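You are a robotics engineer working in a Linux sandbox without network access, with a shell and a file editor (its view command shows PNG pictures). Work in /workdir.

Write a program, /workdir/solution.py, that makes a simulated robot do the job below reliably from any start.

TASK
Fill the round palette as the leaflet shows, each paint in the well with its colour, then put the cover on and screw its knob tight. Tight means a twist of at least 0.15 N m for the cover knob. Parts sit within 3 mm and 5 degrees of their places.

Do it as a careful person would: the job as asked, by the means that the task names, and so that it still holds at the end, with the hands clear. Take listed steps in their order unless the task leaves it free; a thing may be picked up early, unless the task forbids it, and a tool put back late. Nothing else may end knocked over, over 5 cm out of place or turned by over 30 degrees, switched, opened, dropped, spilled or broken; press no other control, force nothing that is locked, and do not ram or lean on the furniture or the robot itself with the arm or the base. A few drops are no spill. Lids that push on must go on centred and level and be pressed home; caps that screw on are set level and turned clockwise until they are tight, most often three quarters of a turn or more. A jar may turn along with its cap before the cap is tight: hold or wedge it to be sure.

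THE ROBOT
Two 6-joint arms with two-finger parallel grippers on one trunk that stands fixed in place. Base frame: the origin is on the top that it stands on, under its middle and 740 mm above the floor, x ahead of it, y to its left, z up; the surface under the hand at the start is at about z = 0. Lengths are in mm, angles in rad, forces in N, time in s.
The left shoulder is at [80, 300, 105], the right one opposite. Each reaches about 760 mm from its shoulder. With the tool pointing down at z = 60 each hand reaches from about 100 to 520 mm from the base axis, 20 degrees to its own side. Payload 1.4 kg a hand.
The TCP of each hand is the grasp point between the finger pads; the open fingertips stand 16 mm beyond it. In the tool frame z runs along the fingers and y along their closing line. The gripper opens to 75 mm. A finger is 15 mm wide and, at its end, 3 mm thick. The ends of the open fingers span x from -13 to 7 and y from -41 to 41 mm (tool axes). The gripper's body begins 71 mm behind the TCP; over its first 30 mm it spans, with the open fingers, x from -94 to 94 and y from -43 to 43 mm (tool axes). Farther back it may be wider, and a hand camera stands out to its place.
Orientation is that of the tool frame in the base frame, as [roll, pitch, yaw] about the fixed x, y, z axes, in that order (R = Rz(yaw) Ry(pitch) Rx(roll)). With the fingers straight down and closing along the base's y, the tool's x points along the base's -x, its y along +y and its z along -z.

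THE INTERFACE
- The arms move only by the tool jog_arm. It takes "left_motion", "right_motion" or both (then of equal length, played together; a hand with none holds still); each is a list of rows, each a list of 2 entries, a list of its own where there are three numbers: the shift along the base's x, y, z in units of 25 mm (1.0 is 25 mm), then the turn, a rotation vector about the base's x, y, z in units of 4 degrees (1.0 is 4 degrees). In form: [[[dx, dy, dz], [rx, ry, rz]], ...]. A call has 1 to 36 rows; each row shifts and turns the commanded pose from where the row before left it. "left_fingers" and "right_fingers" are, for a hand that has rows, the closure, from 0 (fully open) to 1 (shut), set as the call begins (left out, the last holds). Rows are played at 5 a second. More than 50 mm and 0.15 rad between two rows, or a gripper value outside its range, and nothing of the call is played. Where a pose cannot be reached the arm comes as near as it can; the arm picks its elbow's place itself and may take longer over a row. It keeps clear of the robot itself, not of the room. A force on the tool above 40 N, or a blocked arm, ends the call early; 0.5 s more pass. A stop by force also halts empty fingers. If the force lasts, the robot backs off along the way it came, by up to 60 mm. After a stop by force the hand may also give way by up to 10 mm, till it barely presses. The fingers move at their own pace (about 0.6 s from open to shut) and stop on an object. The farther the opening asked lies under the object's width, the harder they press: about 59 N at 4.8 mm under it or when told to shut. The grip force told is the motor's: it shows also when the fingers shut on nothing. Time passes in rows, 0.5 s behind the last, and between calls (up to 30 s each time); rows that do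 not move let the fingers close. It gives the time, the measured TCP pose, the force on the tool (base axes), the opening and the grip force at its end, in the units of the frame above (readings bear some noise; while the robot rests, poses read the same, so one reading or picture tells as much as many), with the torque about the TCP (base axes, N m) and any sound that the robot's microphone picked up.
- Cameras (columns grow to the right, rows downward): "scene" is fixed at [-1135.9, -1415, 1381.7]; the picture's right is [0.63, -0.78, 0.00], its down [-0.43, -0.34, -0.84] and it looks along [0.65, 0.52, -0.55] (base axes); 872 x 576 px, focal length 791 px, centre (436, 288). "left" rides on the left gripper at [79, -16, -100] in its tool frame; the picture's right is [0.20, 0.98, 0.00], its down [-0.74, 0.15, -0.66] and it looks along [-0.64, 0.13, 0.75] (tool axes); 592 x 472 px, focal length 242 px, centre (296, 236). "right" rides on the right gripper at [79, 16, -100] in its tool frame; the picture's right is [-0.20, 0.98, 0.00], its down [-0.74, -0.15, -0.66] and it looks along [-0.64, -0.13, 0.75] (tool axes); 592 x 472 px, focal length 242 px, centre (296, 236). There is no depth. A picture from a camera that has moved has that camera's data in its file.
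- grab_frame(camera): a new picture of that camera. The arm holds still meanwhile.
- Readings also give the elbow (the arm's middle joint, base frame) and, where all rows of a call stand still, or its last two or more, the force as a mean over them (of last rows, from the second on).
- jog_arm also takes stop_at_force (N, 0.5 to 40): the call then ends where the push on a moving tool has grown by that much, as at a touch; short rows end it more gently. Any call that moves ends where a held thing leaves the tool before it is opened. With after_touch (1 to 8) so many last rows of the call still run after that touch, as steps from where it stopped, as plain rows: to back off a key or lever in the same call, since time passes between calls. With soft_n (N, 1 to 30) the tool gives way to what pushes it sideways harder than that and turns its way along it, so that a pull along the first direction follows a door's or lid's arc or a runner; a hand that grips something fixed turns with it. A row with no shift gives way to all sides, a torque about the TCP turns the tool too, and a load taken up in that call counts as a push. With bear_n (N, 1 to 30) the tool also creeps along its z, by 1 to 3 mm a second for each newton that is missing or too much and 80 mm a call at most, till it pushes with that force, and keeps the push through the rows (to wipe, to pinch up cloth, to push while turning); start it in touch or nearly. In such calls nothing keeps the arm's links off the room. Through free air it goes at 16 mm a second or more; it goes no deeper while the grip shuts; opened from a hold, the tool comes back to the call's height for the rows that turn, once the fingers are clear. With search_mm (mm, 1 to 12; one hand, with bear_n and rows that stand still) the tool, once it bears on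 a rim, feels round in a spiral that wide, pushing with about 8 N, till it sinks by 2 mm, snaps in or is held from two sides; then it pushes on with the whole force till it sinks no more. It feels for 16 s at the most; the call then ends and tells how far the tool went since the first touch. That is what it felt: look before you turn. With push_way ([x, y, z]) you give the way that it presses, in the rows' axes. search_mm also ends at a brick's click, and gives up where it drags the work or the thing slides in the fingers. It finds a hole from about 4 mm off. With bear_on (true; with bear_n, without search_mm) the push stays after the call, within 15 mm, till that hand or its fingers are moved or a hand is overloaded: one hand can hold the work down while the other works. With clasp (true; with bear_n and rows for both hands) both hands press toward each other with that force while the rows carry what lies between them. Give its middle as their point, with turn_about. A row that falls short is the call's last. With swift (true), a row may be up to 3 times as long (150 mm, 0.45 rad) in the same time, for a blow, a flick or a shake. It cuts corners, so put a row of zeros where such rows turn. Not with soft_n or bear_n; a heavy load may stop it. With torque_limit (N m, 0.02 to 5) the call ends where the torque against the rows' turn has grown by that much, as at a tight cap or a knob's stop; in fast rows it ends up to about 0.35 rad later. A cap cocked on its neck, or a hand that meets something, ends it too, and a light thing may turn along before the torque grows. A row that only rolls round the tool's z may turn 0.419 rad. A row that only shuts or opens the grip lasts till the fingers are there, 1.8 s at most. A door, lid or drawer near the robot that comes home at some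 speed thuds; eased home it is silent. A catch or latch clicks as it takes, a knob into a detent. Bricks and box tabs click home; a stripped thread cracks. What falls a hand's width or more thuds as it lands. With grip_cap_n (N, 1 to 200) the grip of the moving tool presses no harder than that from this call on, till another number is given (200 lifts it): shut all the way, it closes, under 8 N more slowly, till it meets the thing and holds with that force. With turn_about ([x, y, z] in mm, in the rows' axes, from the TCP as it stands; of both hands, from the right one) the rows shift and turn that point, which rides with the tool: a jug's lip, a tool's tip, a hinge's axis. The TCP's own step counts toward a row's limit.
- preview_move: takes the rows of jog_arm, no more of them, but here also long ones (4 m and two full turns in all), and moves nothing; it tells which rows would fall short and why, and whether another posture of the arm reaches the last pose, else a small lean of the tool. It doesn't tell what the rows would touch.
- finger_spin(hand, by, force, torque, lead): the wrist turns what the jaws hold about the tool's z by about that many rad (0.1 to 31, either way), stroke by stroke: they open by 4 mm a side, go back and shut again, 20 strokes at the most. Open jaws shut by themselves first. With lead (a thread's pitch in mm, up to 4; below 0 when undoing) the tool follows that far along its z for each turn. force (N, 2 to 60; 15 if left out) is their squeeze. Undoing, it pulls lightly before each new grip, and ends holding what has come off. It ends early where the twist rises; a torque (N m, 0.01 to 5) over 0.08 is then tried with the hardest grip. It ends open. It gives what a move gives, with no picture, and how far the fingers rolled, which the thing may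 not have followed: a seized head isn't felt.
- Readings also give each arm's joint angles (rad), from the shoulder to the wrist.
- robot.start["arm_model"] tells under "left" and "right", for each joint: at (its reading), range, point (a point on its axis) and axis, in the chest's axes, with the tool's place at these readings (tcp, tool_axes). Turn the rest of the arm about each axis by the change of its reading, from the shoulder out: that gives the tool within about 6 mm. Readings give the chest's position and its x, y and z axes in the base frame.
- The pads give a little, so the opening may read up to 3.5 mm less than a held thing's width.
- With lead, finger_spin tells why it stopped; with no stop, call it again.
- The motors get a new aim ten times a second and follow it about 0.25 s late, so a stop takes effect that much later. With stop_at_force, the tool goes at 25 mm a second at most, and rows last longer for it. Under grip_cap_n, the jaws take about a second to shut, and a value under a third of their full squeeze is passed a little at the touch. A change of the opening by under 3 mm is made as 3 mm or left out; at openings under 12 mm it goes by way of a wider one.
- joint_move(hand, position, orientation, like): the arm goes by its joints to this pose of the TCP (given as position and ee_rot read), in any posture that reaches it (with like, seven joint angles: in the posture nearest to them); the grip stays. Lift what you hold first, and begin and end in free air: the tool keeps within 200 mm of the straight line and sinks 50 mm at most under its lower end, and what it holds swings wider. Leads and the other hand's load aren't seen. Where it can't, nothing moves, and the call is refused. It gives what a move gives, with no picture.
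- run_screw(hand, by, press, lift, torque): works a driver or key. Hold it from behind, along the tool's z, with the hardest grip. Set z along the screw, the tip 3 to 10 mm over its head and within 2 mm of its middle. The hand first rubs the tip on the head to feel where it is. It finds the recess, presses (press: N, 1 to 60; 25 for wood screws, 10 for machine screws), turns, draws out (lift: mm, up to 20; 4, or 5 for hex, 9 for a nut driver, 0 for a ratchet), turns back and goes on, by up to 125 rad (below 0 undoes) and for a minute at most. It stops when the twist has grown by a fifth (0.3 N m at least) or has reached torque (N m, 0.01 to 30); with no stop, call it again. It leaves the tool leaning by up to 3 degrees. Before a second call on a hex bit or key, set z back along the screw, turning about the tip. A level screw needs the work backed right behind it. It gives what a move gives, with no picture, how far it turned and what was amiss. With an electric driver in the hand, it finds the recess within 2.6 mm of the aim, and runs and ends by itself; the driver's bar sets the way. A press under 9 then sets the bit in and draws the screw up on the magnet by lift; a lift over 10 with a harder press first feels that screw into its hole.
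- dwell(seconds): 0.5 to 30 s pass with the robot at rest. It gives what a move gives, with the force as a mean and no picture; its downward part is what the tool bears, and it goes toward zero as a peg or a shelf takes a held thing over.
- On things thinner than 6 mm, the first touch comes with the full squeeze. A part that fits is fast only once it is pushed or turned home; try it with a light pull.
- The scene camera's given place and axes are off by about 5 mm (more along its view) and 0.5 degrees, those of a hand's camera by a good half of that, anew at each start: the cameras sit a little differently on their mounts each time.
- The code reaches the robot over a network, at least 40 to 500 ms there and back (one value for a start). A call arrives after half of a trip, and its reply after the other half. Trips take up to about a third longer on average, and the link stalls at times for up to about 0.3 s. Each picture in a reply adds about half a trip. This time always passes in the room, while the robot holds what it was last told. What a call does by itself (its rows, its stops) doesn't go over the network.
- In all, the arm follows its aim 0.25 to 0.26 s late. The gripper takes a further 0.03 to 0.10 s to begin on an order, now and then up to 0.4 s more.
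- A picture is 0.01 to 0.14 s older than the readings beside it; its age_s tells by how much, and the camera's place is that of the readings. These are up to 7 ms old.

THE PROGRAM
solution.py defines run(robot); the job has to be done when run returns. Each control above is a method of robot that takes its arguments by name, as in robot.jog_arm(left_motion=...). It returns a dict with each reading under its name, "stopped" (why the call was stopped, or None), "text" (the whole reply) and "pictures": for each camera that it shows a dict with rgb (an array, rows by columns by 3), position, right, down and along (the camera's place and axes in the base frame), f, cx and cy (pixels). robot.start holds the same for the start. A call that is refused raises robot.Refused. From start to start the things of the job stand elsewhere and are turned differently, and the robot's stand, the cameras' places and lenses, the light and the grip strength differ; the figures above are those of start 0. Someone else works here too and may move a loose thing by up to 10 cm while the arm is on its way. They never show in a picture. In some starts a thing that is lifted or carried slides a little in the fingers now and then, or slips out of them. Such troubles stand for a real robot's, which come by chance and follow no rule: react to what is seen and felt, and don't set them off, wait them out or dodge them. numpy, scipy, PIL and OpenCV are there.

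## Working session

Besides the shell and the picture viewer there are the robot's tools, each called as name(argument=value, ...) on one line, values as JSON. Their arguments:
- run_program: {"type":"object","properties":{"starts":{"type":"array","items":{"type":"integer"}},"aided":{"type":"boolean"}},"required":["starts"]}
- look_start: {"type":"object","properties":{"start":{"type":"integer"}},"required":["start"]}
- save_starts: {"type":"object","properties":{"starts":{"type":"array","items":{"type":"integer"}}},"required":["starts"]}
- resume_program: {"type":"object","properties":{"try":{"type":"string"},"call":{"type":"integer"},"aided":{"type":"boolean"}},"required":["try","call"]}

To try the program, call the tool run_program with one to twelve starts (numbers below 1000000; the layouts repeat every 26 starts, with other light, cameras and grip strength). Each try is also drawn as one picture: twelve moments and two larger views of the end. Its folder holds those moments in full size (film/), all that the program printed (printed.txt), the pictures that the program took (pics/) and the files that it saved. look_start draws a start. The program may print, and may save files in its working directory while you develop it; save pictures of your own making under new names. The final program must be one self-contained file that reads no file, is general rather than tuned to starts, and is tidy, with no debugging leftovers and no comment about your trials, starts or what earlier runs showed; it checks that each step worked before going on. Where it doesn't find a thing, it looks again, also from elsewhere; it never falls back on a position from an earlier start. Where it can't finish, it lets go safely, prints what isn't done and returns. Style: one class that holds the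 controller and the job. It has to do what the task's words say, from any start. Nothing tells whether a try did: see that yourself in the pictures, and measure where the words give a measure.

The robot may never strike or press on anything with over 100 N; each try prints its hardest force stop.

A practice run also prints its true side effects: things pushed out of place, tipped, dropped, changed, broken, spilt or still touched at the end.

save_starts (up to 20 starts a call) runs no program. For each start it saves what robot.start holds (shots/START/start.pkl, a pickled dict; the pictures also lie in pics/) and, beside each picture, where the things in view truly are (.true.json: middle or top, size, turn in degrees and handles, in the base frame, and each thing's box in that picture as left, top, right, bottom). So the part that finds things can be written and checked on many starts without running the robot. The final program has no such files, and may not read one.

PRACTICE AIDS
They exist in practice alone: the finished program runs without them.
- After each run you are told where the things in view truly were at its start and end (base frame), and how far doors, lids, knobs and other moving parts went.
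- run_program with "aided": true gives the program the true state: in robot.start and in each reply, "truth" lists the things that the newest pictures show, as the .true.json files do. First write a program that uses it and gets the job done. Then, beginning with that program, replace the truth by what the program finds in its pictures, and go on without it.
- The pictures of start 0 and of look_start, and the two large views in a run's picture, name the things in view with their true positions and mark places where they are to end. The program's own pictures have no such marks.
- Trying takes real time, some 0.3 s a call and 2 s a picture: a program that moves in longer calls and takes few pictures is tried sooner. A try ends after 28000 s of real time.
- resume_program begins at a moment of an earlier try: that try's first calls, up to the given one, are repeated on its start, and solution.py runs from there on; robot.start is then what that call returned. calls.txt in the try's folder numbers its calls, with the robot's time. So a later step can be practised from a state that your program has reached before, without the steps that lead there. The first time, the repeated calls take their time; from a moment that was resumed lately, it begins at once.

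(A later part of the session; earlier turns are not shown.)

```bash
cd /workdir && cat src/c_see.py
```

```text
    # ------------------------------------------------------------ seeing

    def look(self, hand):
        """A new picture of a hand's camera, ready for fitting."""
        return self.new_view(hand, self.robot.grab_frame(camera=hand)["pictures"][hand])

    def new_view(self, hand, picture):
        rgb = np.asarray(picture["rgb"], np.float32)
        view = SimpleNamespace(
            hand=hand, joints=self.read_joints(hand), focal=picture["f"], channels={},
            centre=np.array([picture["cx"], picture["cy"]]), width=self.readings[hand + "_grip_width"])
        self.pose_view(view)
        view.clear = self.unhidden(view, np.ones(rgb.shape[:2], np.uint8),
                                   [carry(view.tool, hull) for hull in gripper_hulls(view.width)])
        arm = self.arms[hand]
        self.drift(hand, length(view.joints - arm.looked_from))
        arm.looked_from = view.joints
        body = [(x, y, z) for x, z in ((-14, -105), (-14, -115), (-6, -80)) for y in range(-15, 16)]
        pixels = np.minimum(project(view, carry(view.tool, body)), np.array(rgb.shape[1::-1]) - 6)
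        arm.greys.append(sample(cv2.blur(rgb, (9, 9)), pixels).mean(0))
        arm.levels.append(np.median(rgb[view.clear > 0, 1]))
        grey = np.sum(arm.greys, 0)
        view.rgb = rgb * (grey[1] / grey * 100 / np.median(arm.levels)).astype(np.float32)
        view.hsv = cv2.cvtColor(cv2.GaussianBlur(view.rgb, (0, 0), 1.0), cv2.COLOR_RGB2HSV)
        return view

    def pose_view(self, view):
        view.tool = self.true_pose(view.hand, view.joints)
        view.pose = view.tool @ self.mount_of(view.hand)

    @staticmethod
    def unhidden(view, clear, hulls):
        """A copy of the mask clear without what lies behind these hulls, or at the border."""
        clear = clear.copy()
        for hull in hulls:
            if ((hull - view.pose[:3, 3]) @ view.pose[:3, 2]).min() > 5:
                corners = cv2.convexHull(np.round(project(view, hull)).astype(np.int32))
                cv2.fillConvexPoly(clear, corners, 0)
                cv2.polylines(clear, [corners], True, 0, 5)
        cv2.rectangle(clear, (0, 0), (clear.shape[1] - 1, clear.shape[0] - 1), 0, 7)
        return clear

    @staticmethod
    def channel(view, name):
        """The grey picture in which a thing's outline shows best, and its blurred gradient."""
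        key = name if name in (*PANS, "paints", "cover") else "dark" if name in ("knob", "fingers") else "white"
        if key not in view.channels:
            if key in PANS:
                tint = np.array(PAINTS[key][3], np.float32)
                image = view.rgb @ unit(tint.mean() - tint).astype(np.float32)
            elif key == "paints":
                image = -100 * np.ptp(view.rgb, axis=2) / (view.rgb.max(2) + 20)
            else:
                image = view.rgb @ np.float32(MIXES[key])
            soft = cv2.GaussianBlur(image, (0, 0), 1.1)
            gradient = np.stack(np.gradient(soft)[::-1], -1)
            view.channels[key] = cv2.GaussianBlur(image, (0, 0), 0.6), gradient
        return view.channels[key]

    def edge_pixels(self, view, name, edges, shifts=np.zeros(3)):
        """Pixels of placed edges, their normals towards the bright side, and which of them show."""
        places = edges[:, 0] + shifts
        pixels = project(view, places)
        along = unit(project(view, places + 0.2 * edges[:, 1]) - pixels)
        normals = np.stack([-along[..., 1], along[..., 0]], -1)
        bright = project(view, places + 0.2 * edges[:, 2]) - pixels
        bright += 1e-6 * sample(self.channel(view, name)[1], pixels)
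        normals *= np.sign((bright * normals).sum(-1, keepdims=True))
        return pixels, normals, ((view.pose[:3, 3] - places) * edges[:, 3]).sum(-1) >= 0

    def match(self, view, name, outline, pose, shifts, clear):
        """For each shift of pose, how well the outline lies on edges of the picture (0 to 1)."""
        edges = placed(pose, outline[::1 + len(outline) // 70])
        pixels, normals, shows = self.edge_pixels(view, name, edges, shifts[:, None])
        shows &= sample(clear, pixels) > 0
        gradient = sample(self.channel(view, name)[1], pixels)
        strength = (gradient * normals).sum(-1) / (length(gradient) + 2.0)
        return (strength * shows).sum(1) / (shows.sum(1) + 0.15 * len(edges))

    def best_match(self, view, name, outline, poses, shifts, clear):
        scores = np.array([self.match(view, name, outline, pose, shifts, clear) for pose in poses])
        which, shift = np.unravel_index(scores.argmax(), scores.shape)
        return frame(shifts[shift]) @ poses[which]

    @staticmethod
    def find_edges(image, pixels, normals, reach, least):
        """How far along each normal the steepest rise lies, and whether it is at least so steep."""
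        steps = np.arange(-reach - 1, reach + 1.01, 0.25)
        spots = pixels[:, None] + normals[:, None] * steps[:, None] - 0.5
        along = (normals[:, ::-1] * [-1, 1])[:, None]
        profile = sum(cv2.remap(image, (spots + side * along).astype(np.float32), None, cv2.INTER_CUBIC,
                                borderMode=cv2.BORDER_REPLICATE) for side in (-1, 0, 1)) / 3
        rise = profile[:, 4:] - profile[:, :-4]
        peak = rise[:, 1:-1].argmax(1) + 1
        before, top, after = (rise[np.arange(len(peak)), peak + i] for i in (-1, 0, 1))
        offsets = steps[peak + 2] + 0.125 * np.clip(
            (before - after) / np.minimum(before - 2 * top + after, -1e-6), -2, 2)
        return offsets, (top > least) & (np.abs(offsets) < reach)

    def fit(self, view, name, outline, pose, prior, clear, reaches=(4, 3, 2, 1.5, 1.5)):
        """Fit an outline to the picture, starting from pose.  prior is a pose and its covariance."""
        image, stiffness = self.channel(view, name)[0], np.linalg.inv(prior[1])
        for reach in reaches:
            edges = placed(pose, outline)
            pixels, normals, shows = self.edge_pixels(view, name, edges)
            used = shows & (sample(clear, pixels) > 0)
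            if used.sum() < 12:
                return None
            places, pixels, normals = edges[used, 0], pixels[used], normals[used]
            offsets, sharp = self.find_edges(image, pixels, normals, reach,
                                             0.8 + 0.02 * sample(view.hsv[..., 2], pixels))
            by_shift = np.stack([((project(view, places + 0.05 * axis) - pixels) * normals).sum(1)
                                 for axis in np.eye(3)], 1) / 0.05
            rows = np.hstack([np.cross(places - pose[:3, 3], by_shift), by_shift])
            step, errors = np.zeros(6), offsets
            for scale in np.array([0.7, 0.4, 0.25, 0.25]) * reach:
                weights = sharp / (1 + (errors / scale) ** 2) ** 2 / 0.4 ** 2
                information = rows.T @ (rows * weights[:, None]) + stiffness
                step = np.linalg.solve(information, rows.T @ (weights * offsets)
                                       + stiffness @ difference(prior[0], pose))
                errors = offsets - rows @ step
            pose = nudged(pose, step)
        quality = (sharp & (np.abs(errors) < 0.47 * reach)).mean()
        if name == "palette":
            tilt = scale = 0.001
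        else:
            tilt, scale = 0.006, max(0.006, 0.2 / length(pixels.std(0)), 0.1 * (0.85 - quality))
        ray = np.r_[0, 0, 0, pose[:3, 3] - view.pose[:3, 3]] * scale
        bias = np.outer(ray, ray) + np.diag([tilt, tilt, 0.001, 0.1, 0.1, 0.1]) ** 2
        return SimpleNamespace(pose=pose, covariance=2 * np.linalg.inv(information) + bias,
                               count=used.sum(), shown=used.sum() / shows.sum(), quality=quality)

    def table_prior(self, view, pose):
        """What is known beforehand of a thing that stands level near pose."""
        states = self.arms[view.hand].states
        by_arm = self.sensitivity(view.hand, view.joints, pose[:3, 3])
        doubt = by_arm @ self.covariance[states, states] @ by_arm.T
        return pose, 2 * doubt + np.diag([0.025, 0.025, 0.3, 10, 10, 2.5]) ** 2

    def see_fingers(self, view):
        """Learn from the sight of the wide open fingers how the camera sits on the hand."""
        outline, everywhere = OUTLINES["fingers"], np.ones_like(view.clear)
        shifts = np.concatenate([grid(8, 1) + [0, 0, depth] for depth in (-4, 0, 4)]) @ view.pose[:3, :3].T
        guess = self.best_match(view, "fingers", outline, [view.tool], shifts, everywhere)
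        prior = view.tool, np.diag([0.002] * 3 + [4] * 3) ** 2
        fit = self.fit(view, "fingers", outline, guess, prior, everywhere, (3, 2, 1.5))
        if fit and fit.quality > 0.8:
            rows = np.zeros((3, len(self.state)))
            rows[:, self.arms[view.hand].states][:, MOUNT] = -self.sensitivity(
                view.hand, view.joints, view.tool[:3, 3])[3:, MOUNT]
            self.learn(rows, (fit.pose - view.tool)[:3, 3], fit.covariance[3:, 3:] + np.eye(3) * 0.3 ** 2)

    def palette_mask(self, view, palette, names):
        """Where the palette is hidden neither by the named parts nor by the hand and its load."""
        arm = self.arms[view.hand]
        hulls = [carry(palette, HULLS["palette"])]
        hulls += [carry(palette @ seat_of(name), HULLS[kind_of(name)]) for name in names]
        if arm.held:
            hulls.append(carry(view.tool @ arm.grip, HULLS[kind_of(arm.held)]))
        return self.unhidden(view, view.clear, hulls)

    def palette_guess(self, view):
        """The palette's pose from its dabs of colour, or None."""
        dabs, pixels, spots = [], [], []
        for colour, bearing in PANS.items():
            _, _, stats, centres = cv2.connectedComponentsWithStats(
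                paint_mask(view.hsv, colour).astype(np.uint8) & view.clear)
            for size, pixel in zip(stats[1:, 4], centres[1:] + 0.5):
                spot, right, below = cast(view, pixel + [[0, 0], [1, 0], [0, 1]], RIM_Z)
                area = size * length(np.cross(right - spot, below - spot))
                if size < 8 or area < 30 or area > (2500 if colour in self.seated else 550):
                    continue
                radius, z = (DAB_RADII[1], RIM_Z) if area < 130 else (DAB_RADII[0], FLOOR_Z)
                if area >= 130 and colour in self.seated:
                    z += HEIGHT["pan"]
                dabs.append([radius * np.cos(bearing * DEG), radius * np.sin(bearing * DEG), z])
                pixels.append(pixel)
                spots.append(cast(view, pixel, z))
        dabs, pixels, spots = np.array(dabs), np.array(pixels), np.array(spots)
        pose, agreed = None, np.zeros(len(dabs), bool)
        for i, j in itertools.combinations(range(len(dabs)), 2):
            model, seen = (dabs[i] - dabs[j])[:2], (spots[i] - spots[j])[:2]
            if length(model) > 50 and abs(length(seen) / length(model) - 1) < 0.12:
                turn = upright(0, 0, 0, np.arctan2(seen[1], seen[0]) - np.arctan2(model[1], model[0]))
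                guess = frame((spots[i] - carry(turn, dabs[i])) * [1, 1, 0]) @ turn
                near = length(carry(guess, dabs) - spots) < 9
                if near.sum() > max(agreed.sum(), 3):
                    pose, agreed = guess, near
        if pose is None:
            return None
        start, doubt = self.table_prior(view, pose)
        for scale in (8, 4, 2, 1.5, 1.5):
            now = project(view, carry(pose, dabs[agreed]))
            rows = np.stack([(project(view, carry(nudged(pose, 1e-3 * axis), dabs[agreed])) - now).ravel()
                             for axis in np.eye(6)], 1) / 1e-3
            errors = pixels[agreed] - now
            weights = np.repeat(1 / (1 + (length(errors) / scale) ** 2), 2)
            stiffness = np.linalg.inv(doubt)
            pose = nudged(pose, np.linalg.solve(
                rows.T @ (rows * weights[:, None]) + stiffness,
                rows.T @ (weights * errors.ravel()) + stiffness @ difference(start, pose)))
        return pose

    def fit_bare_palette(self, view, guess):
        """Fit the palette by its own edges alone."""
        outline, clear = OUTLINES["palette"], self.palette_mask(view, guess, self.seated)
        start = self.best_match(view, "palette", outline, [guess], grid(4.5, 1.5), clear)
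        prior = self.table_prior(view, upright(*start[:2, 3], 0, yaw_of(start)))
        fit = self.fit(view, "palette", outline, start, prior, clear)
        return fit if fit and fit.count > 60 and fit.quality > 0.55 else None

    def fit_full_palette(self, view, guess):
        """Fit the palette by the pans in it, which have some play, and then by what shows of its edges."""
        paints = [placed(seat_of(name), OUTLINES["pan"][::3]) for name in self.seated if name in PANS]
        if len(paints) < 4:
            return None
        outline = np.concatenate(paints)
        clear = self.palette_mask(view, guess, [name for name in self.seated if name in ("cover", "knob")])
        start = self.best_match(view, "paints", outline, [guess], grid(7.5, 1.5), clear)
        prior = self.table_prior(view, upright(*start[:2, 3], 0, yaw_of(start)))
        rough = self.fit(view, "paints", outline, start, prior, clear, (12, 9, 6, 4, 3))
        if not rough or rough.count < 60 or rough.quality < 0.7:
            return None
        prior = rough.pose, rough.covariance + np.diag([0.003, 0.003, 0.005, 0.5, 0.5, 0.5]) ** 2
        clear = self.palette_mask(view, rough.pose, self.seated)
        fit = self.fit(view, "palette", OUTLINES["palette"], rough.pose, prior, clear, (3, 2, 1.5, 1.5))
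        return fit if fit and fit.quality > 0.75 - 0.05 * len(paints) else None

    def see_palette(self, view):
        """The palette's pose in this view, or None."""
        guesses = [guess for guess in (self.palette_guess(view), self.known.get("palette")) if guess is not None]
        fit = next(filter(None, (self.fit_full_palette(view, guess) for guess in guesses)), None)
        fit = fit or max(filter(None, (self.fit_bare_palette(view, guess) for guess in guesses)),
                         key=lambda found: found.quality, default=None)
        if not fit:
            return None
        pose = self.absorb(view, "palette", fit)
        if pose is not None:
            yaw, x, y = self.state[self.states_of("palette")]
            self.known["palette"] = upright(x, y, 0, yaw)
        return pose

    def guesses(self, view, name, z=0.0):
        """Upright poses at the level z at which the picture may show a part, the likeliest first."""
        kind, top = kind_of(name), z + HEIGHT[kind_of(name)]
        outline, found = OUTLINES[kind], []
        if kind == "pan":
            _, _, stats, centres = cv2.connectedComponentsWithStats(
                paint_mask(view.hsv, name).astype(np.uint8) & view.clear)
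            for size, pixel in zip(stats[1:, 4], centres[1:] + 0.5):
                spot, right, below = cast(view, pixel + [[0, 0], [1, 0], [0, 1]], top)
                area = size * length(np.cross(right - spot, below - spot))
                if size > 100 and 600 < area < 3200 and length(spot - view.pose[:3, 3]) < 430:
                    poses = [upright(*spot[:2], z, yaw) for yaw in np.arange(0, 360, 6) * DEG]
                    found.append(self.best_match(view, name, outline, poses,
                                                 grid(6 if area > 1400 else 12, 2), view.clear))
            return found
        shifts = grid(330, 1) + view.tool[:3, 3] * [1, 1, 0]
        pixels = project(view, shifts + [0, 0, top])
        hsv, shown = sample(view.hsv, pixels), sample(view.clear, pixels) > 0
        wood = wood_mask(hsv) & shown
        around = cv2.blur(np.float32(wood).reshape(661, 661), (61, 61)).ravel()
        dark = hsv[:, 2] < {"pot": 150, "cover": 85, "knob": 60}[kind]
        likely = self.gaps(name, shifts) < RADIUS[kind] if z else around > 0.25
        shifts = shifts[dark & shown & ~wood & likely] + [0, 0, z]
        middle = outline[length(outline[:, 0]) < 50]
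        scores = self.match(view, name, middle[::3], np.eye(4), shifts, view.clear)
        while len(found) < 8 and len(scores) and scores.max() > 0.2:
            best = shifts[scores.argmax()]
            found.append(frame(best))
            scores[length(shifts - best) < 12] = 0
        return found

    def looks_like(self, view, name, pose):
        """Whether the colours at this pose are those of the named part."""
        kind = kind_of(name)

        def colours(points, image=view.hsv):
            pixels = project(view, carry(pose, points + [0, 0, HEIGHT[kind]]))
            return sample(image, pixels[sample(view.clear, pixels) > 0])

        inside = colours(np.concatenate([radius * spokes(16) for radius in (6.5, 8, 9.5)]))
        if len(inside) < 10:
            return False
        _, saturation, value = np.median(inside, 0)
        if kind == "pan":
            return paint_mask(colours(grid(14, 2)), name).mean() > 0.4
        if kind == "knob":
            return value < 75 and saturation < 0.3
        if kind == "cover":
            return value > 50 and saturation < 0.2 and colours(spokes(8) * 2)[:, 2].sum() < 8 * 0.7 * value
        return self.paint_in_pot(view, pose) == name

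    @staticmethod
    def paint_in_pot(view, pose):
        """The paint in a pot at this pose, told by its shade against the white rim beside it; or None."""
        out = spokes(32)
        pixels = np.float32([project(view, carry(pose, radius * out + [0, 0, HEIGHT["pot"]]))
                             for radius in (9.5, 12.75, 16)])
        shown = sample(view.clear, pixels).all(0)
        far = (out @ carry(inverse(pose), view.pose[:3, 3]) < 0)[shown]
        paint, rim, outside = cv2.remap(view.rgb, pixels - 0.5, None, cv2.INTER_LINEAR)[:, shown] + 1
        if shown.sum() < 8 or (rim[far, 2] > 1.15 * outside[far, 2]).sum() < 0.5 * far.sum():
            return None
        shade, redness = np.median(paint[:, 1] / rim[:, 1]), np.median(1 - paint[:, 2] / paint[:, 0])
        if shade > 0.8:
            return None
        return "brown" if redness > 0.2 else "black" if shade < 0.42 else "grey"

    def on_wood(self, view, name, pose):
        """Whether there is bare table round a part, as there is not round its print on the leaflet."""
        reach = 41 if name in PANS else 16
        pixels = project(view, carry(pose, np.concatenate([(reach + gap) * spokes(32) for gap in (8, 22)])))
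        hsv = sample(view.hsv, pixels[sample(view.clear, pixels) > 0])
        return wood_mask(hsv).sum() > 0.35 * len(hsv) + 2

    def see_part(self, view, name, search=True, trusted=False):
        """The pose of a part that stands on the table, or None.

        Without search, it is only looked for near its known place; if trusted, it is taken to be
        the same part there even though its colours are lost in the hand's shade."""
        outline, (near, anywhere) = OUTLINES[kind_of(name)], MATCH[kind_of(name)]

        def starts():
            if name in self.known and self.known[name][2, 3] == 0:
                yield self.best_match(view, name, outline, [self.known[name]], grid(14, 1), view.clear)
            if search:
                yield from self.guesses(view, name)

        for guess in starts():
            fit = self.fit(view, name, outline, guess, self.table_prior(view, guess), view.clear)
            if not fit or fit.shown < 0.55:
                continue
            off = length((fit.pose - self.known[name])[:2, 3]) if name in self.known else np.inf
            sight = (view.pose - fit.pose)[:3, 3]
            if fit.quality < (0.5 if name == "knob" and length(sight) < 200 and off < 30 else near):
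                continue
            if not (trusted and off < 8 or self.looks_like(view, name, fit.pose)):
                continue
            plain = fit.quality > anywhere and self.on_wood(view, name, fit.pose)
            steep = unit(sight)[2] > 0.47 or length(sight) < 170
            pose = self.absorb(view, name, fit) if steep and (off < 30 or plain) else None
            if pose is not None:
                self.known[name] = upright(*pose[:2, 3], 0, yaw_of(pose))
                return pose
        return self.see_stray(view, name, trusted) if name in self.lost else None

    def see_stray(self, view, name, trusted):
        """The pose of a part that has fallen onto something and lies there, perhaps askew; or None."""
        outline, top, camera = OUTLINES[kind_of(name)], HEIGHT[kind_of(name)], view.pose[:3, 3]
        highest = 50 if name == "knob" else 60

        def starts():
            if name in self.known:
                yield self.best_match(view, name, outline, [self.known[name]], grid(10, 1), view.clear), 0.06, 2
            for guess in self.guesses(view, name, RIM_Z):
                for step in (1, 0.4, 0.15):
                    middle = carry(guess, [0, 0, top])
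                    leans = np.vstack([np.zeros(3), 12 * DEG * spokes(6), 24 * DEG * spokes(12)])
                    rises = np.outer([-16, -8, 0, 8, 16, 24], (middle - camera) / (middle - camera)[2])
                    poses = [frame(middle + step * rise, step * lean) @ frame(-middle) @ guess
                             for rise in rises for lean in leans]
                    guess = self.best_match(view, name, outline, poses, step * grid(3, 1.5), view.clear)
                yield guess, 0.15, 6

        for guess, turn, rise in starts():
            prior = guess, np.diag([turn, turn, 0.3, 10, 10, rise]) ** 2
            fit = self.fit(view, name, outline, guess, prior, view.clear, (6, 4, 3, 2, 1.5, 1.5))
            if not fit or fit.shown < 0.55 or fit.quality < 0.75 or not 1 < fit.pose[2, 3] < highest:
                continue
            same = trusted and name in self.known and length((fit.pose - self.known[name])[:3, 3]) < 8
            if self.gaps(name, fit.pose[:3, 3] * [1, 1, 0]) < RADIUS[kind_of(name)] and (
                    same or self.looks_like(view, name, fit.pose) and not self.hides_ring(view, fit.pose, top)):
                self.known[name] = fit.pose
                return fit.pose
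        return None

    def hides_ring(self, view, pose, top):
        """Whether what seems a part's top is rather one of the palette's rings, or a pot in it."""
        if "palette" not in self.known:
            return False
        rings = [carry(self.known["palette"] @ seat_of(pot), [0, 0, HEIGHT["pot"] if pot in self.seated else 9])
                 for pot in POTS]
        return length(project(view, np.array(rings)) - project(view, carry(pose, [0, 0, top]))).min() < 6

    def see_leaflet(self, view):
        """Add to the map of the table and what lies on it, and place the leaflet in the gap that is left."""
        pixels = project(view, TABLE)
        weights = sample(view.clear, pixels) * unit(view.pose[:3, 3] - TABLE)[..., 2] ** 4
        bare = [wood_mask(sample(view.hsv, pixels)), *(gap_to(*thing, TABLE) < 5 for thing in self.known.items())]
        self.bare += weights * np.where(np.any(bare, 0), 3, -1)
        x, y = np.abs(np.mgrid[-10:11, -50:51] * 5.0 - [[[22.5]], [[0]]])
        inside = (x < 25) & (y < LEAFLET_WIDTH / 2)
        pattern = np.where(inside, -1.0, x < 50) * np.where(y > LEAFLET_WIDTH / 2 - 40, 3, 1)
        scores = cv2.filter2D(np.tanh(self.bare * 50), -1, pattern, borderType=cv2.BORDER_CONSTANT)
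        scores[TABLE[..., 0] < 300] = 0
        self.leaflet = TABLE.reshape(-1, 3)[scores.argmax()] - [8, 0, 0] if scores.max() > 600 else None

    def see_all(self, view, sought=()):
        """Bring the known places up to date, and search the whole picture for the things sought.

        Gives the poses of the loose parts as this view shows them."""
        palette, due = self.see_palette(view), self.due()
        if palette is not None and due in self.lost and self.is_seated(view, due, palette):
            self.take_as_seated(due)
        loads = [arm.held for arm in self.arms.values()]
        seen = {name: self.see_part(view, name, name in sought or name in PANS)
                for name in PARTS if name not in self.seated and name not in loads}
        if "grey" in seen and self.is_glare():
            del self.known["grey"]
            seen["grey"] = None
        self.see_leaflet(view)
        return seen

    def is_glare(self):
        """Whether what was taken for the grey pot is another one, with glare on its paint."""
        places = {pot: self.known[pot][:3, 3] for pot in POTS if pot in self.known}
        grey = places.pop("grey", np.inf)
        return any(length(place - grey) < 15 for place in places.values())

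    def see_load(self, view):
        """Find how the held part lies in the fingers.  Tells whether it was seen there."""
        arm = self.arms[view.hand]
        name, outline, expected = arm.held, HELD_OUTLINES[kind_of(arm.held)], view.tool @ arm.grip
        axes, clear = np.kron(np.eye(2), view.tool[:3, :3]), view.clear
        if name in POTS and expected[2, 3] < POST_Z - 30 and "palette" in self.known:
            post = cylinder(5, expected[2, 3] + HEIGHT["pot"], POST_Z)
            clear = self.unhidden(view, clear, [carry(self.known["palette"], post)])

        def fitted(guess, spread):
            prior = expected, axes @ np.diag(spread) ** 2 @ axes.T
            return self.fit(view, name, outline, guess, prior, clear, (2.5, 2, 1.5, 1.5))

        fit = fitted(expected, [0.005, 0.004, 0.03, 1.5, 0.7, 0.1])
        quality = fit.quality if fit and length((fit.pose - expected)[:3, 3]) < 1.8 else 0
        if quality < 0.55:
            turns = itertools.product((-10, -5, 0, 5, 10) if name in PANS else (0,), range(-40, 41, 5))
            poses = [view.tool @ frame((0, 0, 8), np.array([sway, tilt, 0]) * DEG) @ frame((0, 0, -8)) @ arm.grip
                     for sway, tilt in turns]
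            shifts = grid(12, 1)[:, [0, 2, 1]] @ view.tool[:3, :3].T
            slid = fitted(self.best_match(view, name, outline, poses, shifts, clear),
                          [0.05, 0.1, 0.03, 4, 0.7, 3])
            if slid and slid.count > 32 and slid.quality > max(quality + 0.2, 0.6):
                fit = slid
        if not fit or fit.quality < 0.4:
            return False
        arm.grip = inverse(view.tool) @ fit.pose
        return True

    def is_seated(self, view, name, palette):
        """Whether a part sits in its seat, level and right down; the knob, whether it is on the post."""
        if length((view.pose - palette)[:3, 3]) > 330:
            return False
        if name == "knob":
            return self.see_knob(view, palette, POST_Z - 8) is not None
        seat = palette @ seat_of(name)
        prior = seat, np.diag([0.03, 0.03, 0.03, 1.5, 1.5, 1.5]) ** 2
        clear = self.palette_mask(view, palette, []) if name in POTS else view.clear
        fit = self.fit(view, name, OUTLINES[kind_of(name)], seat, prior, clear)
        if not fit or fit.quality < (0.5 if name == "cover" else 0.7):
            return False
        error, ray = difference(fit.pose, seat), unit(view.pose[:3, 3] - seat[:3, 3])
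        return length(np.cross(error[3:], ray)) < 2.2 and -7 < error[3:] @ ray < 4 and length(error[:2]) < 3 * DEG

    def see_knob(self, view, palette, z):
        """How high the knob's foot is on the post, looking near z; None if it isn't there."""
        outline, shifts = OUTLINES["knob"], np.outer(np.arange(-6, 6, 0.5), [0, 0, 1])
        guess = self.best_match(view, "knob", outline, [raised(palette, z)], shifts, view.clear)
        prior = guess, np.diag([0.003, 0.003, 0.01, 0.2, 0.2, 3]) ** 2
        fit = self.fit(view, "knob", outline, guess, prior, view.clear)
        return (inverse(palette) @ fit.pose)[2, 3] if fit and fit.quality > 0.45 else None
```

```bash
cd /workdir && cat src/d_move.py src/e_plan.py
```

```text
    # ------------------------------------------------------------ moving

    def play(self, hand, path, opening=None, **options):
        """Run an arm through these joint readings, one a row."""
        arm = self.arms[hand]
        if opening is not None:
            options[hand + "_fingers"] = float(1 - opening / OPEN_WIDTH)
        for first in range(0, len(path), 36):
            knots = path[first:first + 36]
            self.readings = self.robot.jog_arm(**{hand + "_motion": self.rows(hand, knots)}, **options)
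            arm.aim = knots[-1]
            if self.readings["stopped"] or "out of reach" in self.readings["text"]:
                arm.aim = self.read_joints(hand)
                if "joint 4 at its end" in self.readings["text"]:
                    arm.aim[3] = PITCH_STOP
                if self.readings["stopped"]:
                    raise Failure(self.readings["stopped"])
                raise OutOfReach(f"the {hand} arm fell short")

    def steps(self, hand, knots):
        """The tool's turns and shifts from the present aim through these joint readings."""
        poses = [self.chain(hand, joints)[0] for joints in (self.arms[hand].aim, *knots)]
        return np.array([difference(end, start) for start, end in zip(poses, poses[1:])])

    def rows(self, hand, knots):
        return [[(step[3:] / 25).tolist(), (step[:3] / (4 * DEG)).tolist()] for step in self.steps(hand, knots)]

    def paced(self, hand, knots, pace):
        """Rows from the present aim through these joint readings, at most pace apart."""
        steps, knots = self.steps(hand, knots), np.array([self.arms[hand].aim, *knots])
        rows = np.r_[0, np.cumsum(np.maximum(length(steps[:, 3:]) / pace, length(steps[:, :3]) / 0.13))]
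        ticks = np.linspace(0, rows[-1], int(rows[-1]) + 2)[1:]
        return list(np.stack([np.interp(ticks, rows, column) for column in knots.T], 1))

    def refused(self, hand, knots):
        """At which of these joint readings the controller would keep the arm short."""
        reply = self.robot.preview_move(**{hand + "_motion": self.rows(hand, knots)})
        rows = reply.get(f"{hand} hand would fall short", "").split("(")[0]
        return [int(number) - 1 for number in re.findall(r"\d+", rows)]

    def body_gap(self, hand, joints, width):
        """Roughly, how far an arm with its fingers width apart stays from the robot's body."""
        side = 1 if hand == "right" else -1
        tool, points, _ = self.chain(hand, joints)
        finger = FINGER_BALLS + [0, width / 2, 0, 0]
        balls = np.vstack([finger, finger * [1, -1, 1, 1], HAND_BALLS * [1, side, 1, 1]])
        centres = np.vstack([carry(tool, balls[:, :3]), np.linspace(points[2], points[3], 5)[2:], points[4]])
        body = np.vstack([BODY * [1, side, 1, 1, side, 1, 1], [*points[1], *points[2], 41],
                          [*points[1], *points[1] + [0, 0, 1], 46]])
        offsets, axes = centres[:, None] - body[:, :3], body[:, 3:6] - body[:, :3]
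        along = ((offsets * axes).sum(-1) / length(axes) ** 2).clip(0, 1)
        gaps = (length(offsets - along[..., None] * axes) - body[:, 6]).min(1)
        return (gaps - np.r_[balls[:, 3], 25, 36, 36, 36]).min()

    def leaflet_gap(self, points):
        """How far points stay from the leaflet and from the wall behind it."""
        if self.leaflet is None:
            return np.full(points.shape[:-1], np.inf)
        x, y, z = np.moveaxis(points - self.leaflet, -1, 0)
        face = np.maximum(z * np.sin(LEAFLET_LEAN) - x * np.cos(LEAFLET_LEAN), np.abs(y) - LEAFLET_WIDTH / 2)
        return np.minimum(face, LEAFLET_DEPTH - x)

    def clearance(self, hand, tool, width):
        """How far the hand stays from the robot's body and the leaflet, if it can reach this pose."""
        joints = self.joints_for(hand, tool)
        if joints is None:
            return -np.inf
        return min(self.body_gap(hand, joints, width), self.leaflet_gap(carry(tool, OPEN_GRIPPER)).min())

    def within_reach(self, hand, tool, gap=-np.inf, width=OPEN_WIDTH):
        """The joint readings for a pose in free air, drawn in or leant out as far as it takes.

        The hand is also moved aside until it has this clearance."""
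        posture = self.posture_of(hand, tool)
        steps = np.vstack([np.zeros(6), np.pad(spokes(4) * [0.008, 2, 0], ((0, 0), (0, 3)))])
        for _ in range(150):
            if self.joints_for(hand, self.tool_of(hand, posture)) is not None:
                break
            posture[0] = np.clip(posture[0], JOINT_LIMITS[0, 0] + 0.08, JOINT_LIMITS[1, 0] - 0.08)
            posture[5] *= 0.998
            posture -= [0, 2, 0, 0, 0, 0] if posture[1] > 300 else [0, 1, 0, 0.008, 0, 0]
        for _ in range(40):
            if self.clearance(hand, self.tool_of(hand, posture), width) >= gap:
                break
            posture = max(posture + steps, key=lambda near: self.clearance(hand, self.tool_of(hand, near), width))
        return self.aim_at(hand, self.tool_of(hand, posture))

    def aim_at(self, hand, tool):
        joints = self.joints_for(hand, tool)
        if joints is None:
            raise OutOfReach(f"the {hand} arm can't reach where it has to")
        return joints

    @staticmethod
    def shaken(path, widths):
        """The path with a quick to and fro of so many friction bands, which frees the joints."""
        signs = (-1) ** np.arange(len(widths))
        return list(path + np.outer(signs * widths, FRICTION_BAND * [1, 1, -1, 1, 1, 1]))

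    def shake_to(self, hand, joints, rows):
        """Go straight to these joint readings and shake the joints free, less so if there is no room."""
        for width in (2.6, 1.2, 0.4):
            shake = self.shaken(joints, np.linspace(width, 0.4, rows))
            with contextlib.suppress(OutOfReach):
                return self.play(hand, self.paced(hand, [joints], 15) + shake + [joints])
        return None

    def distance(self, hand, joints):
        """How far the TCP is from where these joint readings would put it."""
        return length((self.true_pose(hand, joints) - self.tool_pose(hand))[:3, 3])

    def settle(self, hand, tool, rows=14):
        """Come to rest at a pose nearby.  What the arm lacks then is put down to its aim, if that helps."""
        arm, joints = self.arms[hand], self.aim_at(hand, tool)
        self.shake_to(hand, joints, rows)
        if 6 < self.distance(hand, joints) < 45:
            lag = (self.read_joints(hand) - arm.aim) * min(self.distance(hand, joints) / 12, 1)
            arm.aim = arm.aim + lag
            self.shake_to(hand, joints, rows)
            if self.distance(hand, joints) > 8:
                arm.aim = arm.aim - lag
                self.shake_to(hand, joints, rows)
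        if self.distance(hand, joints) > 8:
            raise Failure("something is in the hand's way")
        arm.aim = arm.aim + 0.6 * (self.read_joints(hand) - arm.aim)

    def lift(self, hand, height):
        """Raise the tool straight up, but for drawing away from the robot's body and the leaflet."""
        tool, width = self.tool_pose(hand), self.readings[hand + "_grip_width"]
        gap = max(self.clearance(hand, tool, width), -5)
        knots = [self.within_reach(hand, raised(tool, z), min(gap + z / 4, 15), width)
                 for z in np.linspace(0, height, 8)[1:]]
        with contextlib.suppress(OutOfReach):
            self.play(hand, self.paced(hand, knots, 12))
        if (self.tool_pose(hand) - tool)[2, 3] < min(0.5 * height, height - 22):
            raise OutOfReach(f"the {hand} hand can't rise")

    def set_fingers(self, hand, opening):
        self.play(hand, [self.arms[hand].aim] * 3, opening)

    def route(self, hand, goal, width):
        """Joint readings that lead to a pose in free air, over and round all that stands about."""
        arm = self.arms[hand]
        start, end = self.posture_of(hand, self.tool_pose(hand)), self.posture_of(hand, goal)
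        postures = np.linspace(start, end, 41)
        swung = np.abs(postures[:, :1] - [start[0], end[0]])
        inward = postures[:, 0] * (1 if hand == "right" else -1)
        widest = np.interp(inward, np.array([60, 82]) * DEG, [330, 175])
        postures[:, 1] = np.minimum(postures[:, 1], ([start[1], end[1]] - 600 * swung).max(1).clip(widest))
        tools = np.array([self.tool_of(hand, posture) for posture in postures])
        underside = OPEN_GRIPPER
        if arm.held:
            underside = np.vstack([underside, carry(arm.grip, grid(RADIUS[kind_of(arm.held)] * 0.8, 8))])
        points = np.array([carry(tool, underside) for tool in tools])
        floor = np.full(points.shape[:2], POST_Z + (32 if arm.held == "cover" else 20))
        if arm.held and "palette" in self.known:
            floor[length(points[..., :2] - self.known["palette"][:2, 3]) > 45] = 54
        way = np.r_[0, np.cumsum(length(np.diff(tools[:, :2, 3], axis=0)) + abs(end[5] - start[5]))]
        heights = tools[:, 2, 3] + (floor - points[..., 2]).max(1)
        heights = (heights - np.abs(way - way[:, None])).max(1)
        heights = np.minimum(heights, np.minimum(tools[0, 2, 3] + 3 * way, tools[-1, 2, 3] + 3 * (way[-1] - way)))
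        gaps = np.minimum(max(self.clearance(hand, tools[0], width), -5) + way / 3, 10 + (way[-1] - way) / 3)
        return [self.within_reach(hand, raised(tool, max(height - tool[2, 3], 0)), min(gap, 20), width)
                for tool, height, gap in zip(tools, heights, gaps)]

    def travel(self, hand, goal, opening=None):
        """Go to a pose in free air, or nearly; from where the arm got to if it fell short."""
        pace = 25 if self.arms[hand].held else 35
        for _ in range(2):
            route = self.route(hand, goal, opening or self.readings[hand + "_grip_width"])
            with contextlib.suppress(OutOfReach):
                self.play(hand, self.paced(hand, route, pace), opening)
            if length(self.steps(hand, route[-1:])[0] * [150, 150, 150, 1, 1, 1]) < 30:
                if self.distance(hand, route[-1]) > 30:
                    self.settle(hand, self.true_pose(hand, route[-1]), 6)
                return
        raise OutOfReach(f"the {hand} arm fell short")

    def lookout(self, hand, swing, radius, height, lean, roll):
        """A pose high above the table.  Angles are in degrees, towards the other arm or outwards."""
        side = DEG if hand == "right" else -DEG
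        return self.tool_of(hand, [side * swing, radius, height, -lean * DEG, 0, side * roll])

    def take_turn(self, hand):
        """Get the other arm out of this one's way."""
        if self.working != hand:
            other = HANDS[1 - HANDS.index(hand)]
            self.travel(other, self.lookout(other, *REST))
            self.working = hand

    # ------------------------------------------------------------ planning

    def leeway(self, hand, tool, width, rise=24):
        """How far a hand stays from the robot's body at a pose and behind it, if the arm reaches both."""
        gaps = []
        for z in (0, rise):
            joints = self.joints_for(hand, backed(tool, z), 0.03)
            if joints is None:
                return -np.inf
            gaps.append(self.body_gap(hand, joints, width))
        return min(gaps)

    def can_work(self, hand, tool, rise=24):
        return self.leeway(hand, tool, 55, rise) > 18

    def hindrance(self, hand, tool, width):
        """How many poses round a grip the controller refuses an empty hand; endless if on the way to it."""
        if self.leeway(hand, tool, width) > 25:
            return 0
        self.take_turn(hand)
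        if abs(self.readings[hand + "_grip_width"] - width) > 2:
            self.set_fingers(hand, width)
        try:
            way = self.route(hand, backed(tool, HOVER), width)[::2]
            way += [self.aim_at(hand, backed(tool, z)) for z in (20, 10, 0)]
        except OutOfReach:
            return np.inf
        ring = [self.joints_for(hand, frame(radius * out) @ tool) for radius in (4, 8) for out in spokes(6)]
        reached = [joints for joints in ring if joints is not None]
        refused = self.refused(hand, way + reached)
        return np.inf if refused and refused[0] < len(way) else len(refused) + len(ring) - len(reached)

    def gaps(self, name, points):
        """How far points stay from all things but the named one, the leaflet included."""
        things = dict(self.known)
        if "palette" in things and name != "palette":
            things.update({part: things["palette"] @ seat_of(part) for part in self.seated})
        things.pop(name, None)
        return np.min([self.leaflet_gap(points) - 8] + [gap_to(*thing, points) for thing in things.items()], 0)

    def room(self, name, pose, hold):
        """How far the gripper, opened for this hold, stays from the table and the other things."""
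        points = carry(pose @ hold, gripper_points(opening_for(name, hold)))
        return min(25.0, points[:, 2].min() + 10, self.gaps(name, points).min())

    def seat_turns(self, name, hold, palette):
        """The turns about its axis at which a part held so may be fitted, the best first."""
        if name in PANS:
            return [0.0]
        if name in POTS:
            yaws = np.array([0, 180, 12, -12, 168, 192]) * DEG
        else:
            swing = self.posture_of("right", palette @ hold_of(name, 0))[0]
            yaws = swing - yaw_of(palette) + np.array([0, 30, -30, 60, -60, 90, -90]) * DEG
        return yaws - yaw_of(hold @ TOOL_DOWN)

    def seat_for(self, name, hold, shift=(0, 0, 0)):
        """The pose in the palette's frame at which the right hand can fit a part held so, or None."""
        width = width_of(name, hold)
        low = carry(hold, gripper_points(width))[:, 2].min() < TIPS_ABOVE_FOOT[kind_of(name)] - 3
        askew = width > WIDTH[kind_of(name)] + 3 or lean_of(hold @ TOOL_DOWN) > 7 * DEG
        if name != "cover" and (low or askew or length(hold[:2, 3]) > 9):
            return None
        palette, rise = frame(shift) @ self.known["palette"], clearing_z(name) - seat_of(name)[2, 3] - 5
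        for turn in self.seat_turns(name, hold, palette):
            seat = seat_of(name) @ upright(0, 0, 0, turn)
            if self.can_work("right", palette @ seat @ hold, rise):
                return seat
        return None

    def reaches_seat(self, name, shift=(0, 0, 0)):
        """Whether the right hand can fit a part at all, with the palette shifted so."""
        return any(self.seat_for(name, hold_of(name, turn * DEG), shift) is not None for turn in (-90, 90))

    def misses(self, tool):
        """How often something was tried in vain at about this tool pose."""
        return sum(length(difference(tool, tried) * [60, 60, 60, 1, 1, 1]) < 25 for tried in self.tried)

    def holds(self, hand, name, pose, slants):
        """The ways in which a hand can grip a part at pose, each with what it costs.

        A slant is the hand's tilt, its sway and its skew to the part's faces, in degrees."""
        found = []
        for turn, (tilt, sway, skew) in itertools.product((90, 270) if name in PANS else range(0, 360, 15), slants):
            hold = hold_of(name, (turn + skew) * DEG, tilt * DEG, sway * DEG)
            tool = pose @ hold
            leeway = self.leeway(hand, tool, opening_for(name, hold))
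            room = self.room(name, pose, hold) if leeway > -5 else 0
            if room > 2:
                cost = abs(tilt) + 3 * (abs(sway) + abs(skew)) + 4 * abs(self.posture_of(hand, tool)[5])
                cost += 150 / room + 3 * max(20 - leeway, 0)
                found.append((cost + 100 * self.misses(tool), hand, hold))
        return found

    def fitting_holds(self, name, pose):
        """The holds from which the right hand can go on to fit the part, the best first."""
        found = sorted(self.holds("right", name, pose, [(0, 0, 0)]), key=lambda way: way[0])
        later = not self.reaches_seat(name)
        return (hold for cost, _, hold in found if cost < 100 and (later or self.seat_for(name, hold) is not None))

    def slanted_holds(self, name):
        """The ways in which either hand can grip a thing where it is, the best first."""
        sideways = [(0, -6, 6, -12, 12), (0, -15, 15, -30, 30)] if name in PANS else [(0,), (0,)]
        slants = list(itertools.product(range(-40, 41, 8), *sideways))
        ways = [way for hand in HANDS for way in self.holds(hand, name, self.known[name], slants)]
        yield from (way[1:] for way in sorted(ways, key=lambda way: way[0])[:60])

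    def is_free(self, name, pose, hold, gap):
        """Whether a part held so can be set down at pose, with this gap to all other things."""
        footprint = carry(pose, OUTLINES[kind_of(name)][::3, 0] * [1, 1, 0])
        return self.gaps(name, footprint).min() > gap + 3 and self.room(name, pose, hold) > gap

    def free_spot(self, hand, name, hold):
        """Where a hand can set down a part held so, for the right hand to take and fit it; or None.

        A part whose turn has not come is only put out of the way."""
        spots = grid(300, 20) + [200, -160, 0]
        gaps = self.gaps(name, spots) - (20 if name in PANS else RADIUS[kind_of(name)])
        reach = length(spots[:, :2] - self.arms["right"].base[:2])
        way = length(spots - self.known[name][:3, 3])
        usable = (gaps > 8) & (reach > 210) & (reach < 440) & (spots[:, 0] > 160)
        costs = 1200 / gaps.clip(1, 60) + np.abs(reach - 330) / 6 + way / 30 + (spots[:, 0] - 345).clip(0)
        for tool in self.tried:
            usable &= length(spots[:, :2] - tool[:2, 3]) > 50
        if name != self.due():
            usable, costs = usable & (way > 80), costs + spots[:, 1] / 3
        for spot in spots[usable][np.argsort(costs[usable])]:
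            poses = [upright(*spot, turn) for turn in np.arange(0, 360, 15) * DEG]
            poses = [pose for pose in poses
                     if self.can_work(hand, pose @ hold) and self.is_free(name, pose, hold, 6)]
            poses.sort(key=lambda pose: abs(self.posture_of(hand, pose @ hold)[5]))
            for pose in poses[:None if name in PANS else 1]:
                if all(next(self.fitting_holds(name, pose @ upright(0, 0, 0, turn)), None) is not None
                       for turn in (0, -0.15, 0.15)):
                    return pose
        return None

    def plan_grip(self, name):
        """Which hand can take a part and how, or None.  If it can be, so that it is fitted at once."""
        pose = self.known[name]
        direct = [("right", hold) for hold in itertools.islice(self.fitting_holds(name, pose), 8)]
        best, least, hopeless = None, np.inf, []
        for rank, (hand, hold) in enumerate(itertools.chain(direct, self.slanted_holds(name))):
            if hopeless.count(hand) > 5:
                continue
            cost = rank + 8 * self.hindrance(hand, pose @ hold, opening_for(name, hold))
            if cost < least and (rank < len(direct) or self.free_spot(hand, name, hold) is not None):
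                best, least = (hand, hold), cost
            elif cost < least:
                hopeless.append(hand)
            if least <= rank + 1:
                break
        return best

    def plan_fetch(self, name):
        """What to take next, with which hand and how: this part, or else one that is in its way."""
        way = self.plan_grip(name)
        if way:
            return name, *way
        others = [other for other in self.known if other not in (name, "palette")]
        for other in sorted(others, key=lambda other: length((self.known[other] - self.known[name])[:2, 3])):
            pose = self.known.pop(other)
            helps = self.plan_grip(name)
            self.known[other] = pose
            way = helps and self.plan_grip(other)
            if way:
                return other, *way
        raise Failure("there is no way to take it and bring it to its seat")

    def plan_slide(self):
        """The shortest free shift of the palette that brings its empty seats within reach.

        Gives it with the hand and the hold on the post that can make it."""
        pose, rim = self.known["palette"], PALETTE_RADIUS * spokes(48)
        shifts, ways = grid(100, 10), list(self.slanted_holds("palette"))
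        for shift in shifts[np.argsort(length(shifts))]:
            swept = carry(pose, rim) + np.linspace(0.3, 1, 6)[:, None, None] * shift
            if self.gaps("palette", swept).min() > 0 and all(
                    self.reaches_seat(name, shift + slip) for name in PARTS if name not in self.seated
                    for slip in 8 * spokes(4)):
                for hand, hold in ways:
                    if self.can_work(hand, frame(shift) @ pose @ hold):
                        return hand, hold, shift
        raise Failure("the palette is out of reach")
```

```bash
cd /workdir && cat src/f_job.py
```

```text
    # ------------------------------------------------------------ fetching

    def missing(self, names):
        return [name for name in names if name not in self.known and name not in self.seated]

    def survey(self, wanted):
        """Look round the table until the wanted things are found, first with the nearer hand."""
        for nearer, (hand, *lookout) in itertools.product((True, False), LOOKOUTS):
            sides = ["left" if kind_of(name) in ("pan", "knob") and name not in self.lost else "right"
                     for name in self.missing(wanted)]
            if any((side == hand) == nearer for side in sides):
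                self.take_turn(hand)
                with contextlib.suppress(OutOfReach):
                    self.travel(hand, self.lookout(hand, *lookout), None if self.arms[hand].held else OPEN_WIDTH)
                self.see_all(self.look(hand), self.missing(wanted))

    def find(self, name):
        self.survey([name])
        if self.missing([name]):
            raise NotFound(f"{title_of(name)} is nowhere to be seen")

    def grips(self, hand, width):
        """Whether the fingers are about so far apart."""
        return abs(self.readings[hand + "_grip_width"] - width) < max(5, 0.15 * width)

    def has_load(self, hand):
        return self.grips(hand, width_of(self.arms[hand].held, self.arms[hand].grip))

    def grasp(self, hand, name, hold):
        """Close a hand on a thing.  Gives its pose in the hand, or None if it lies somewhere else."""
        pose = self.known[name]
        self.take_turn(hand)
        self.tried.append(pose @ hold)
        self.travel(hand, backed(pose @ hold, HOVER), opening_for(name, hold))
        for step, height in enumerate([HOVER, 20] + [0] * 6):
            if height < HOVER:
                self.settle(hand, backed(pose @ hold, height), 8 if height else 12)
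            view = self.look(hand)
            if name == "palette":
                seen = self.see_palette(view)
            elif height == HOVER:
                seen = self.see_all(view, [name])[name]
            else:
                seen = self.see_part(view, name, trusted=True)
                seen = pose if seen is None and self.looks_like(view, name, pose) else seen
            if seen is None:
                self.known.pop(name, None)
            if seen is None or length((seen - pose)[:2, 3]) > 25:
                self.lift(hand, HOVER + 10 - height)
                return None
            if self.known[name][2, 3] == 0:
                seen = upright(*seen[:3, 3], yaw_of(seen))
            pose = seen if name in PANS else seen @ upright(0, 0, 0, yaw_of(inverse(seen) @ pose))
            error = difference(view.tool, pose @ hold)
            if height == 0 and length(error[3:5]) < max(1.5, step / 2) and abs(error[5]) < step / 2:
                break
        self.set_fingers(hand, 0)
        if width_of(name, hold) > WIDTH[kind_of(name)] + 3:
            view, skew = self.look(hand), np.arctan(hold[1, 1] / hold[0, 1])
            poses = [pose @ upright(0, 0, 0, turn) for turn in np.linspace(0, skew, 11)]
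            pose = self.best_match(view, name, OUTLINES["pan"], poses, grid(16, 1), view.clear)
        grip = inverse(view.tool) @ pose
        if not self.grips(hand, width_of(name, grip)):
            self.set_fingers(hand, opening_for(name, hold))
            self.take_as_lost(name)
            raise Failure("the fingers did not close on it")
        return grip

    def pick(self, name, hand, hold):
        """Take a part up, unless it turns out to lie somewhere else."""
        arm, grip = self.arms[hand], self.grasp(hand, name, hold)
        if grip is not None:
            arm.held, arm.grip = name, grip
            arm.grip[1, 3] = 0
            self.lift(hand, 30 if self.known[name][2, 3] == 0 else POST_Z - self.known[name][2, 3])
            self.check_load(self.look(hand))
            self.lost.discard(name)
            self.tried.clear()

    def slide_palette(self):
        """Draw the palette by its post to where the right hand reaches its empty seats."""
        hand, hold, shift = self.plan_slide()
        if self.grasp(hand, "palette", hold) is None:
            return
        arm, start, way = self.arms[hand], self.tool_pose(hand), unit(shift)
        for _ in range(int(length(shift) / 8) + 14):
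            done = (self.tool_pose(hand) - start)[:3, 3] @ way
            if done > length(shift):
                break
            lack = self.aim_at(hand, frame((done + 8) * way) @ start) - self.read_joints(hand)
            self.play(hand, self.paced(hand, [arm.aim + lack], 4))
        self.play(hand, self.paced(hand, [self.read_joints(hand)], 10))
        self.set_fingers(hand, opening_for("palette", hold))
        self.lift(hand, 40)
        self.see_all(self.look(hand))
        self.tried.clear()

    def check_load(self, view):
        if not (self.has_load(view.hand) and self.see_load(view)):
            raise Failure("it does not show between the fingers")

    def release(self, hand, gap):
        arm = self.arms[hand]
        self.set_fingers(hand, min(width_of(arm.held, arm.grip) + 2 * gap, OPEN_WIDTH))
        arm.held = None

    def over_spot(self, hand, spot, height):
        """The tool pose that holds a hand's part so high over a spot."""
        arm = self.arms[hand]
        return raised(spot @ resting_hold(arm.held, arm.grip), height)

    def lower_onto(self, hand, spot):
        """Set the held part on the spot under it and let go."""
        self.settle(hand, self.over_spot(hand, spot, 0.5), 6)
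        self.known[self.arms[hand].held] = spot
        self.release(hand, 8)
        self.tried.clear()
        self.lift(hand, 30)

    def set_down(self, hand):
        """Put the held part on a free spot where the right hand can take it."""
        arm = self.arms[hand]
        for _ in range(3):
            spot = self.free_spot(hand, arm.held, resting_hold(arm.held, arm.grip))
            if spot is None:
                break
            self.travel(hand, self.over_spot(hand, spot, 34))
            view = self.look(hand)
            self.see_all(view, self.missing(PARTS))
            if not self.has_load(hand):
                raise Failure("it is no longer in the fingers")
            self.see_load(view)
            self.tried.append(self.over_spot(hand, spot, 0))
            if self.is_free(arm.held, spot, resting_hold(arm.held, arm.grip), 1):
                return self.lower_onto(hand, spot)
        raise Failure("there is no free spot for it")

    def fetch(self, name):
        """Get a part into the right hand, held so that it can be fitted, unless it is in its seat."""
        right = self.arms["right"]
        for _ in range(20):
            holder = next((hand for hand in HANDS if self.arms[hand].held), None)
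            self.find("palette")
            if name in self.seated or right.held == name and self.seat_for(name, inverse(right.grip)) is not None:
                return
            if holder:
                self.set_down(holder)
            elif name not in self.known:
                self.find(name)
            elif self.reaches_seat(name):
                self.pick(*self.plan_fetch(name))
            else:
                self.slide_palette()
        raise Failure("it could not be taken")

    # ------------------------------------------------------------ fitting

    def over_seat(self, seat, z):
        """The tool pose that holds the right hand's part over a seat, with its foot at z."""
        return raised(self.known["palette"] @ seat, z - seat[2, 3]) @ inverse(self.arms["right"].grip)

    def sight(self):
        """Look at the palette and the held part.  Tells whether the palette is where it was."""
        view, before = self.look("right"), self.known["palette"]
        seen = self.see_palette(view)
        self.check_load(view)
        if seen is None:
            del self.known["palette"]
        return seen is not None and length((seen - before)[:2, 3]) < 10

    def approach(self, name):
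        """Bring the held part to just above its seat.  Gives the seat."""
        for _ in range(4):
            self.find("palette")
            seat = self.seat_for(name, inverse(self.arms["right"].grip))
            if seat is None:
                raise Failure("its seat is out of reach")
            self.travel("right", self.over_seat(seat, clearing_z(name)))
            if self.sight():
                self.settle("right", self.over_seat(seat, MOUTH_Z[kind_of(name)] + 6), 10)
                if self.sight():
                    return seat
                self.lift("right", clearing_z(name) - MOUTH_Z[kind_of(name)])
        raise Failure("the palette does not stay in its place")

    def load_z(self):
        return (self.tool_pose("right") @ self.arms["right"].grip)[2, 3]

    def shake_down(self, seat, z, width):
        """Lower the held part to z, shaking it so that it finds its way in."""
        end = self.aim_at("right", self.over_seat(seat, z))
        path = np.linspace(self.arms["right"].aim, end, max(round(self.load_z() - z), 2))
        widths = np.r_[np.full(len(path), width), np.linspace(width, 0.3, 6)]
        self.play("right", self.shaken(np.vstack([path, [end] * 6]), widths))

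    def gauge_depth(self, z):
        """The held part rests with its foot at z: that tells how far it is from the camera."""
        arm, view = self.arms["right"], self.look("right")
        palette = self.see_palette(view)
        self.check_load(view)
        if palette is not None:
            part = view.tool @ arm.grip
            ray = carry(part, [0, 0, HEIGHT[kind_of(arm.held)]]) - view.pose[:3, 3]
            excess = (inverse(palette) @ part)[2, 3] - z
            if abs(excess) < 7:
                arm.grip = inverse(view.tool) @ frame(-ray * excess / ray[2]) @ part

    def bounce(self, name, seat):
        """Gauge the held part where it sits up on the edge of its seat, and raise it again."""
        mouth = MOUTH_Z[kind_of(name)]
        self.gauge_depth(mouth - 0.5)
        self.lift("right", 16)
        self.settle("right", self.over_seat(seat, mouth + 6), 8)
        return seat if self.sight() else self.approach(name)

    def insert(self, name):
        """Lower the held part into its seat, feeling round for it if it sits up on the edge."""
        seat, mouth, sink = self.approach(name), MOUTH_Z[kind_of(name)], SINK[kind_of(name)]
        if name == "knob":
            beside = seat @ frame(7 * inverse(self.arms["right"].grip)[:3, 1])
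            self.settle("right", self.over_seat(beside, mouth + 6), 4)
            self.shake_down(beside, mouth - 6, 1.2)
            seat = self.bounce(name, seat)
        for attempt, offset in enumerate(np.vstack([np.zeros((2, 3)), 1.6 * spokes(6)])):
            aim = seat @ frame(offset + ([-0.6, 0, 0] if name in PANS else 0))
            self.shake_down(aim, mouth - sink - 3, 2.3 if attempt else 1.6)
            if self.load_z() < mouth - 0.5 - sink / 2:
                return seat
            seat = self.bounce(name, seat)
        raise Failure("it does not go into its seat")

    def take_back(self, name, tool):
        """Close the right hand again where it let go of a part."""
        arm = self.arms["right"]
        self.set_fingers("right", width_of(name, arm.grip) + (8 if name in PANS else 16))
        self.settle("right", backed(tool, 20), 6)
        self.settle("right", tool, 8)
        self.set_fingers("right", 0)
        if self.grips("right", width_of(name, arm.grip)):
            arm.held, self.known[name] = name, tool @ arm.grip
            self.lost.discard(name)

    def fit_part(self, name):
        """Put a part into its place and check that it sits there.  The knob stays in the fingers."""
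        self.fetch(name)
        if name in self.seated:
            return
        seat = self.insert(name)
        if name == "knob":
            self.arms["right"].held = None
            return self.take_as_seated(name)
        if name == "cover":
            self.shake_down(seat, RIM_Z - 3, 1.2)
        tool = self.tool_pose("right")
        self.release("right", 4)
        self.take_as_lost(name)
        for _ in range(2):
            self.lift("right", 30)
            self.see_all(self.look("right"))
            if name in self.seated:
                return
        if name not in self.known:
            self.take_back(name, tool)
        raise Failure("it does not sit in its seat")
```

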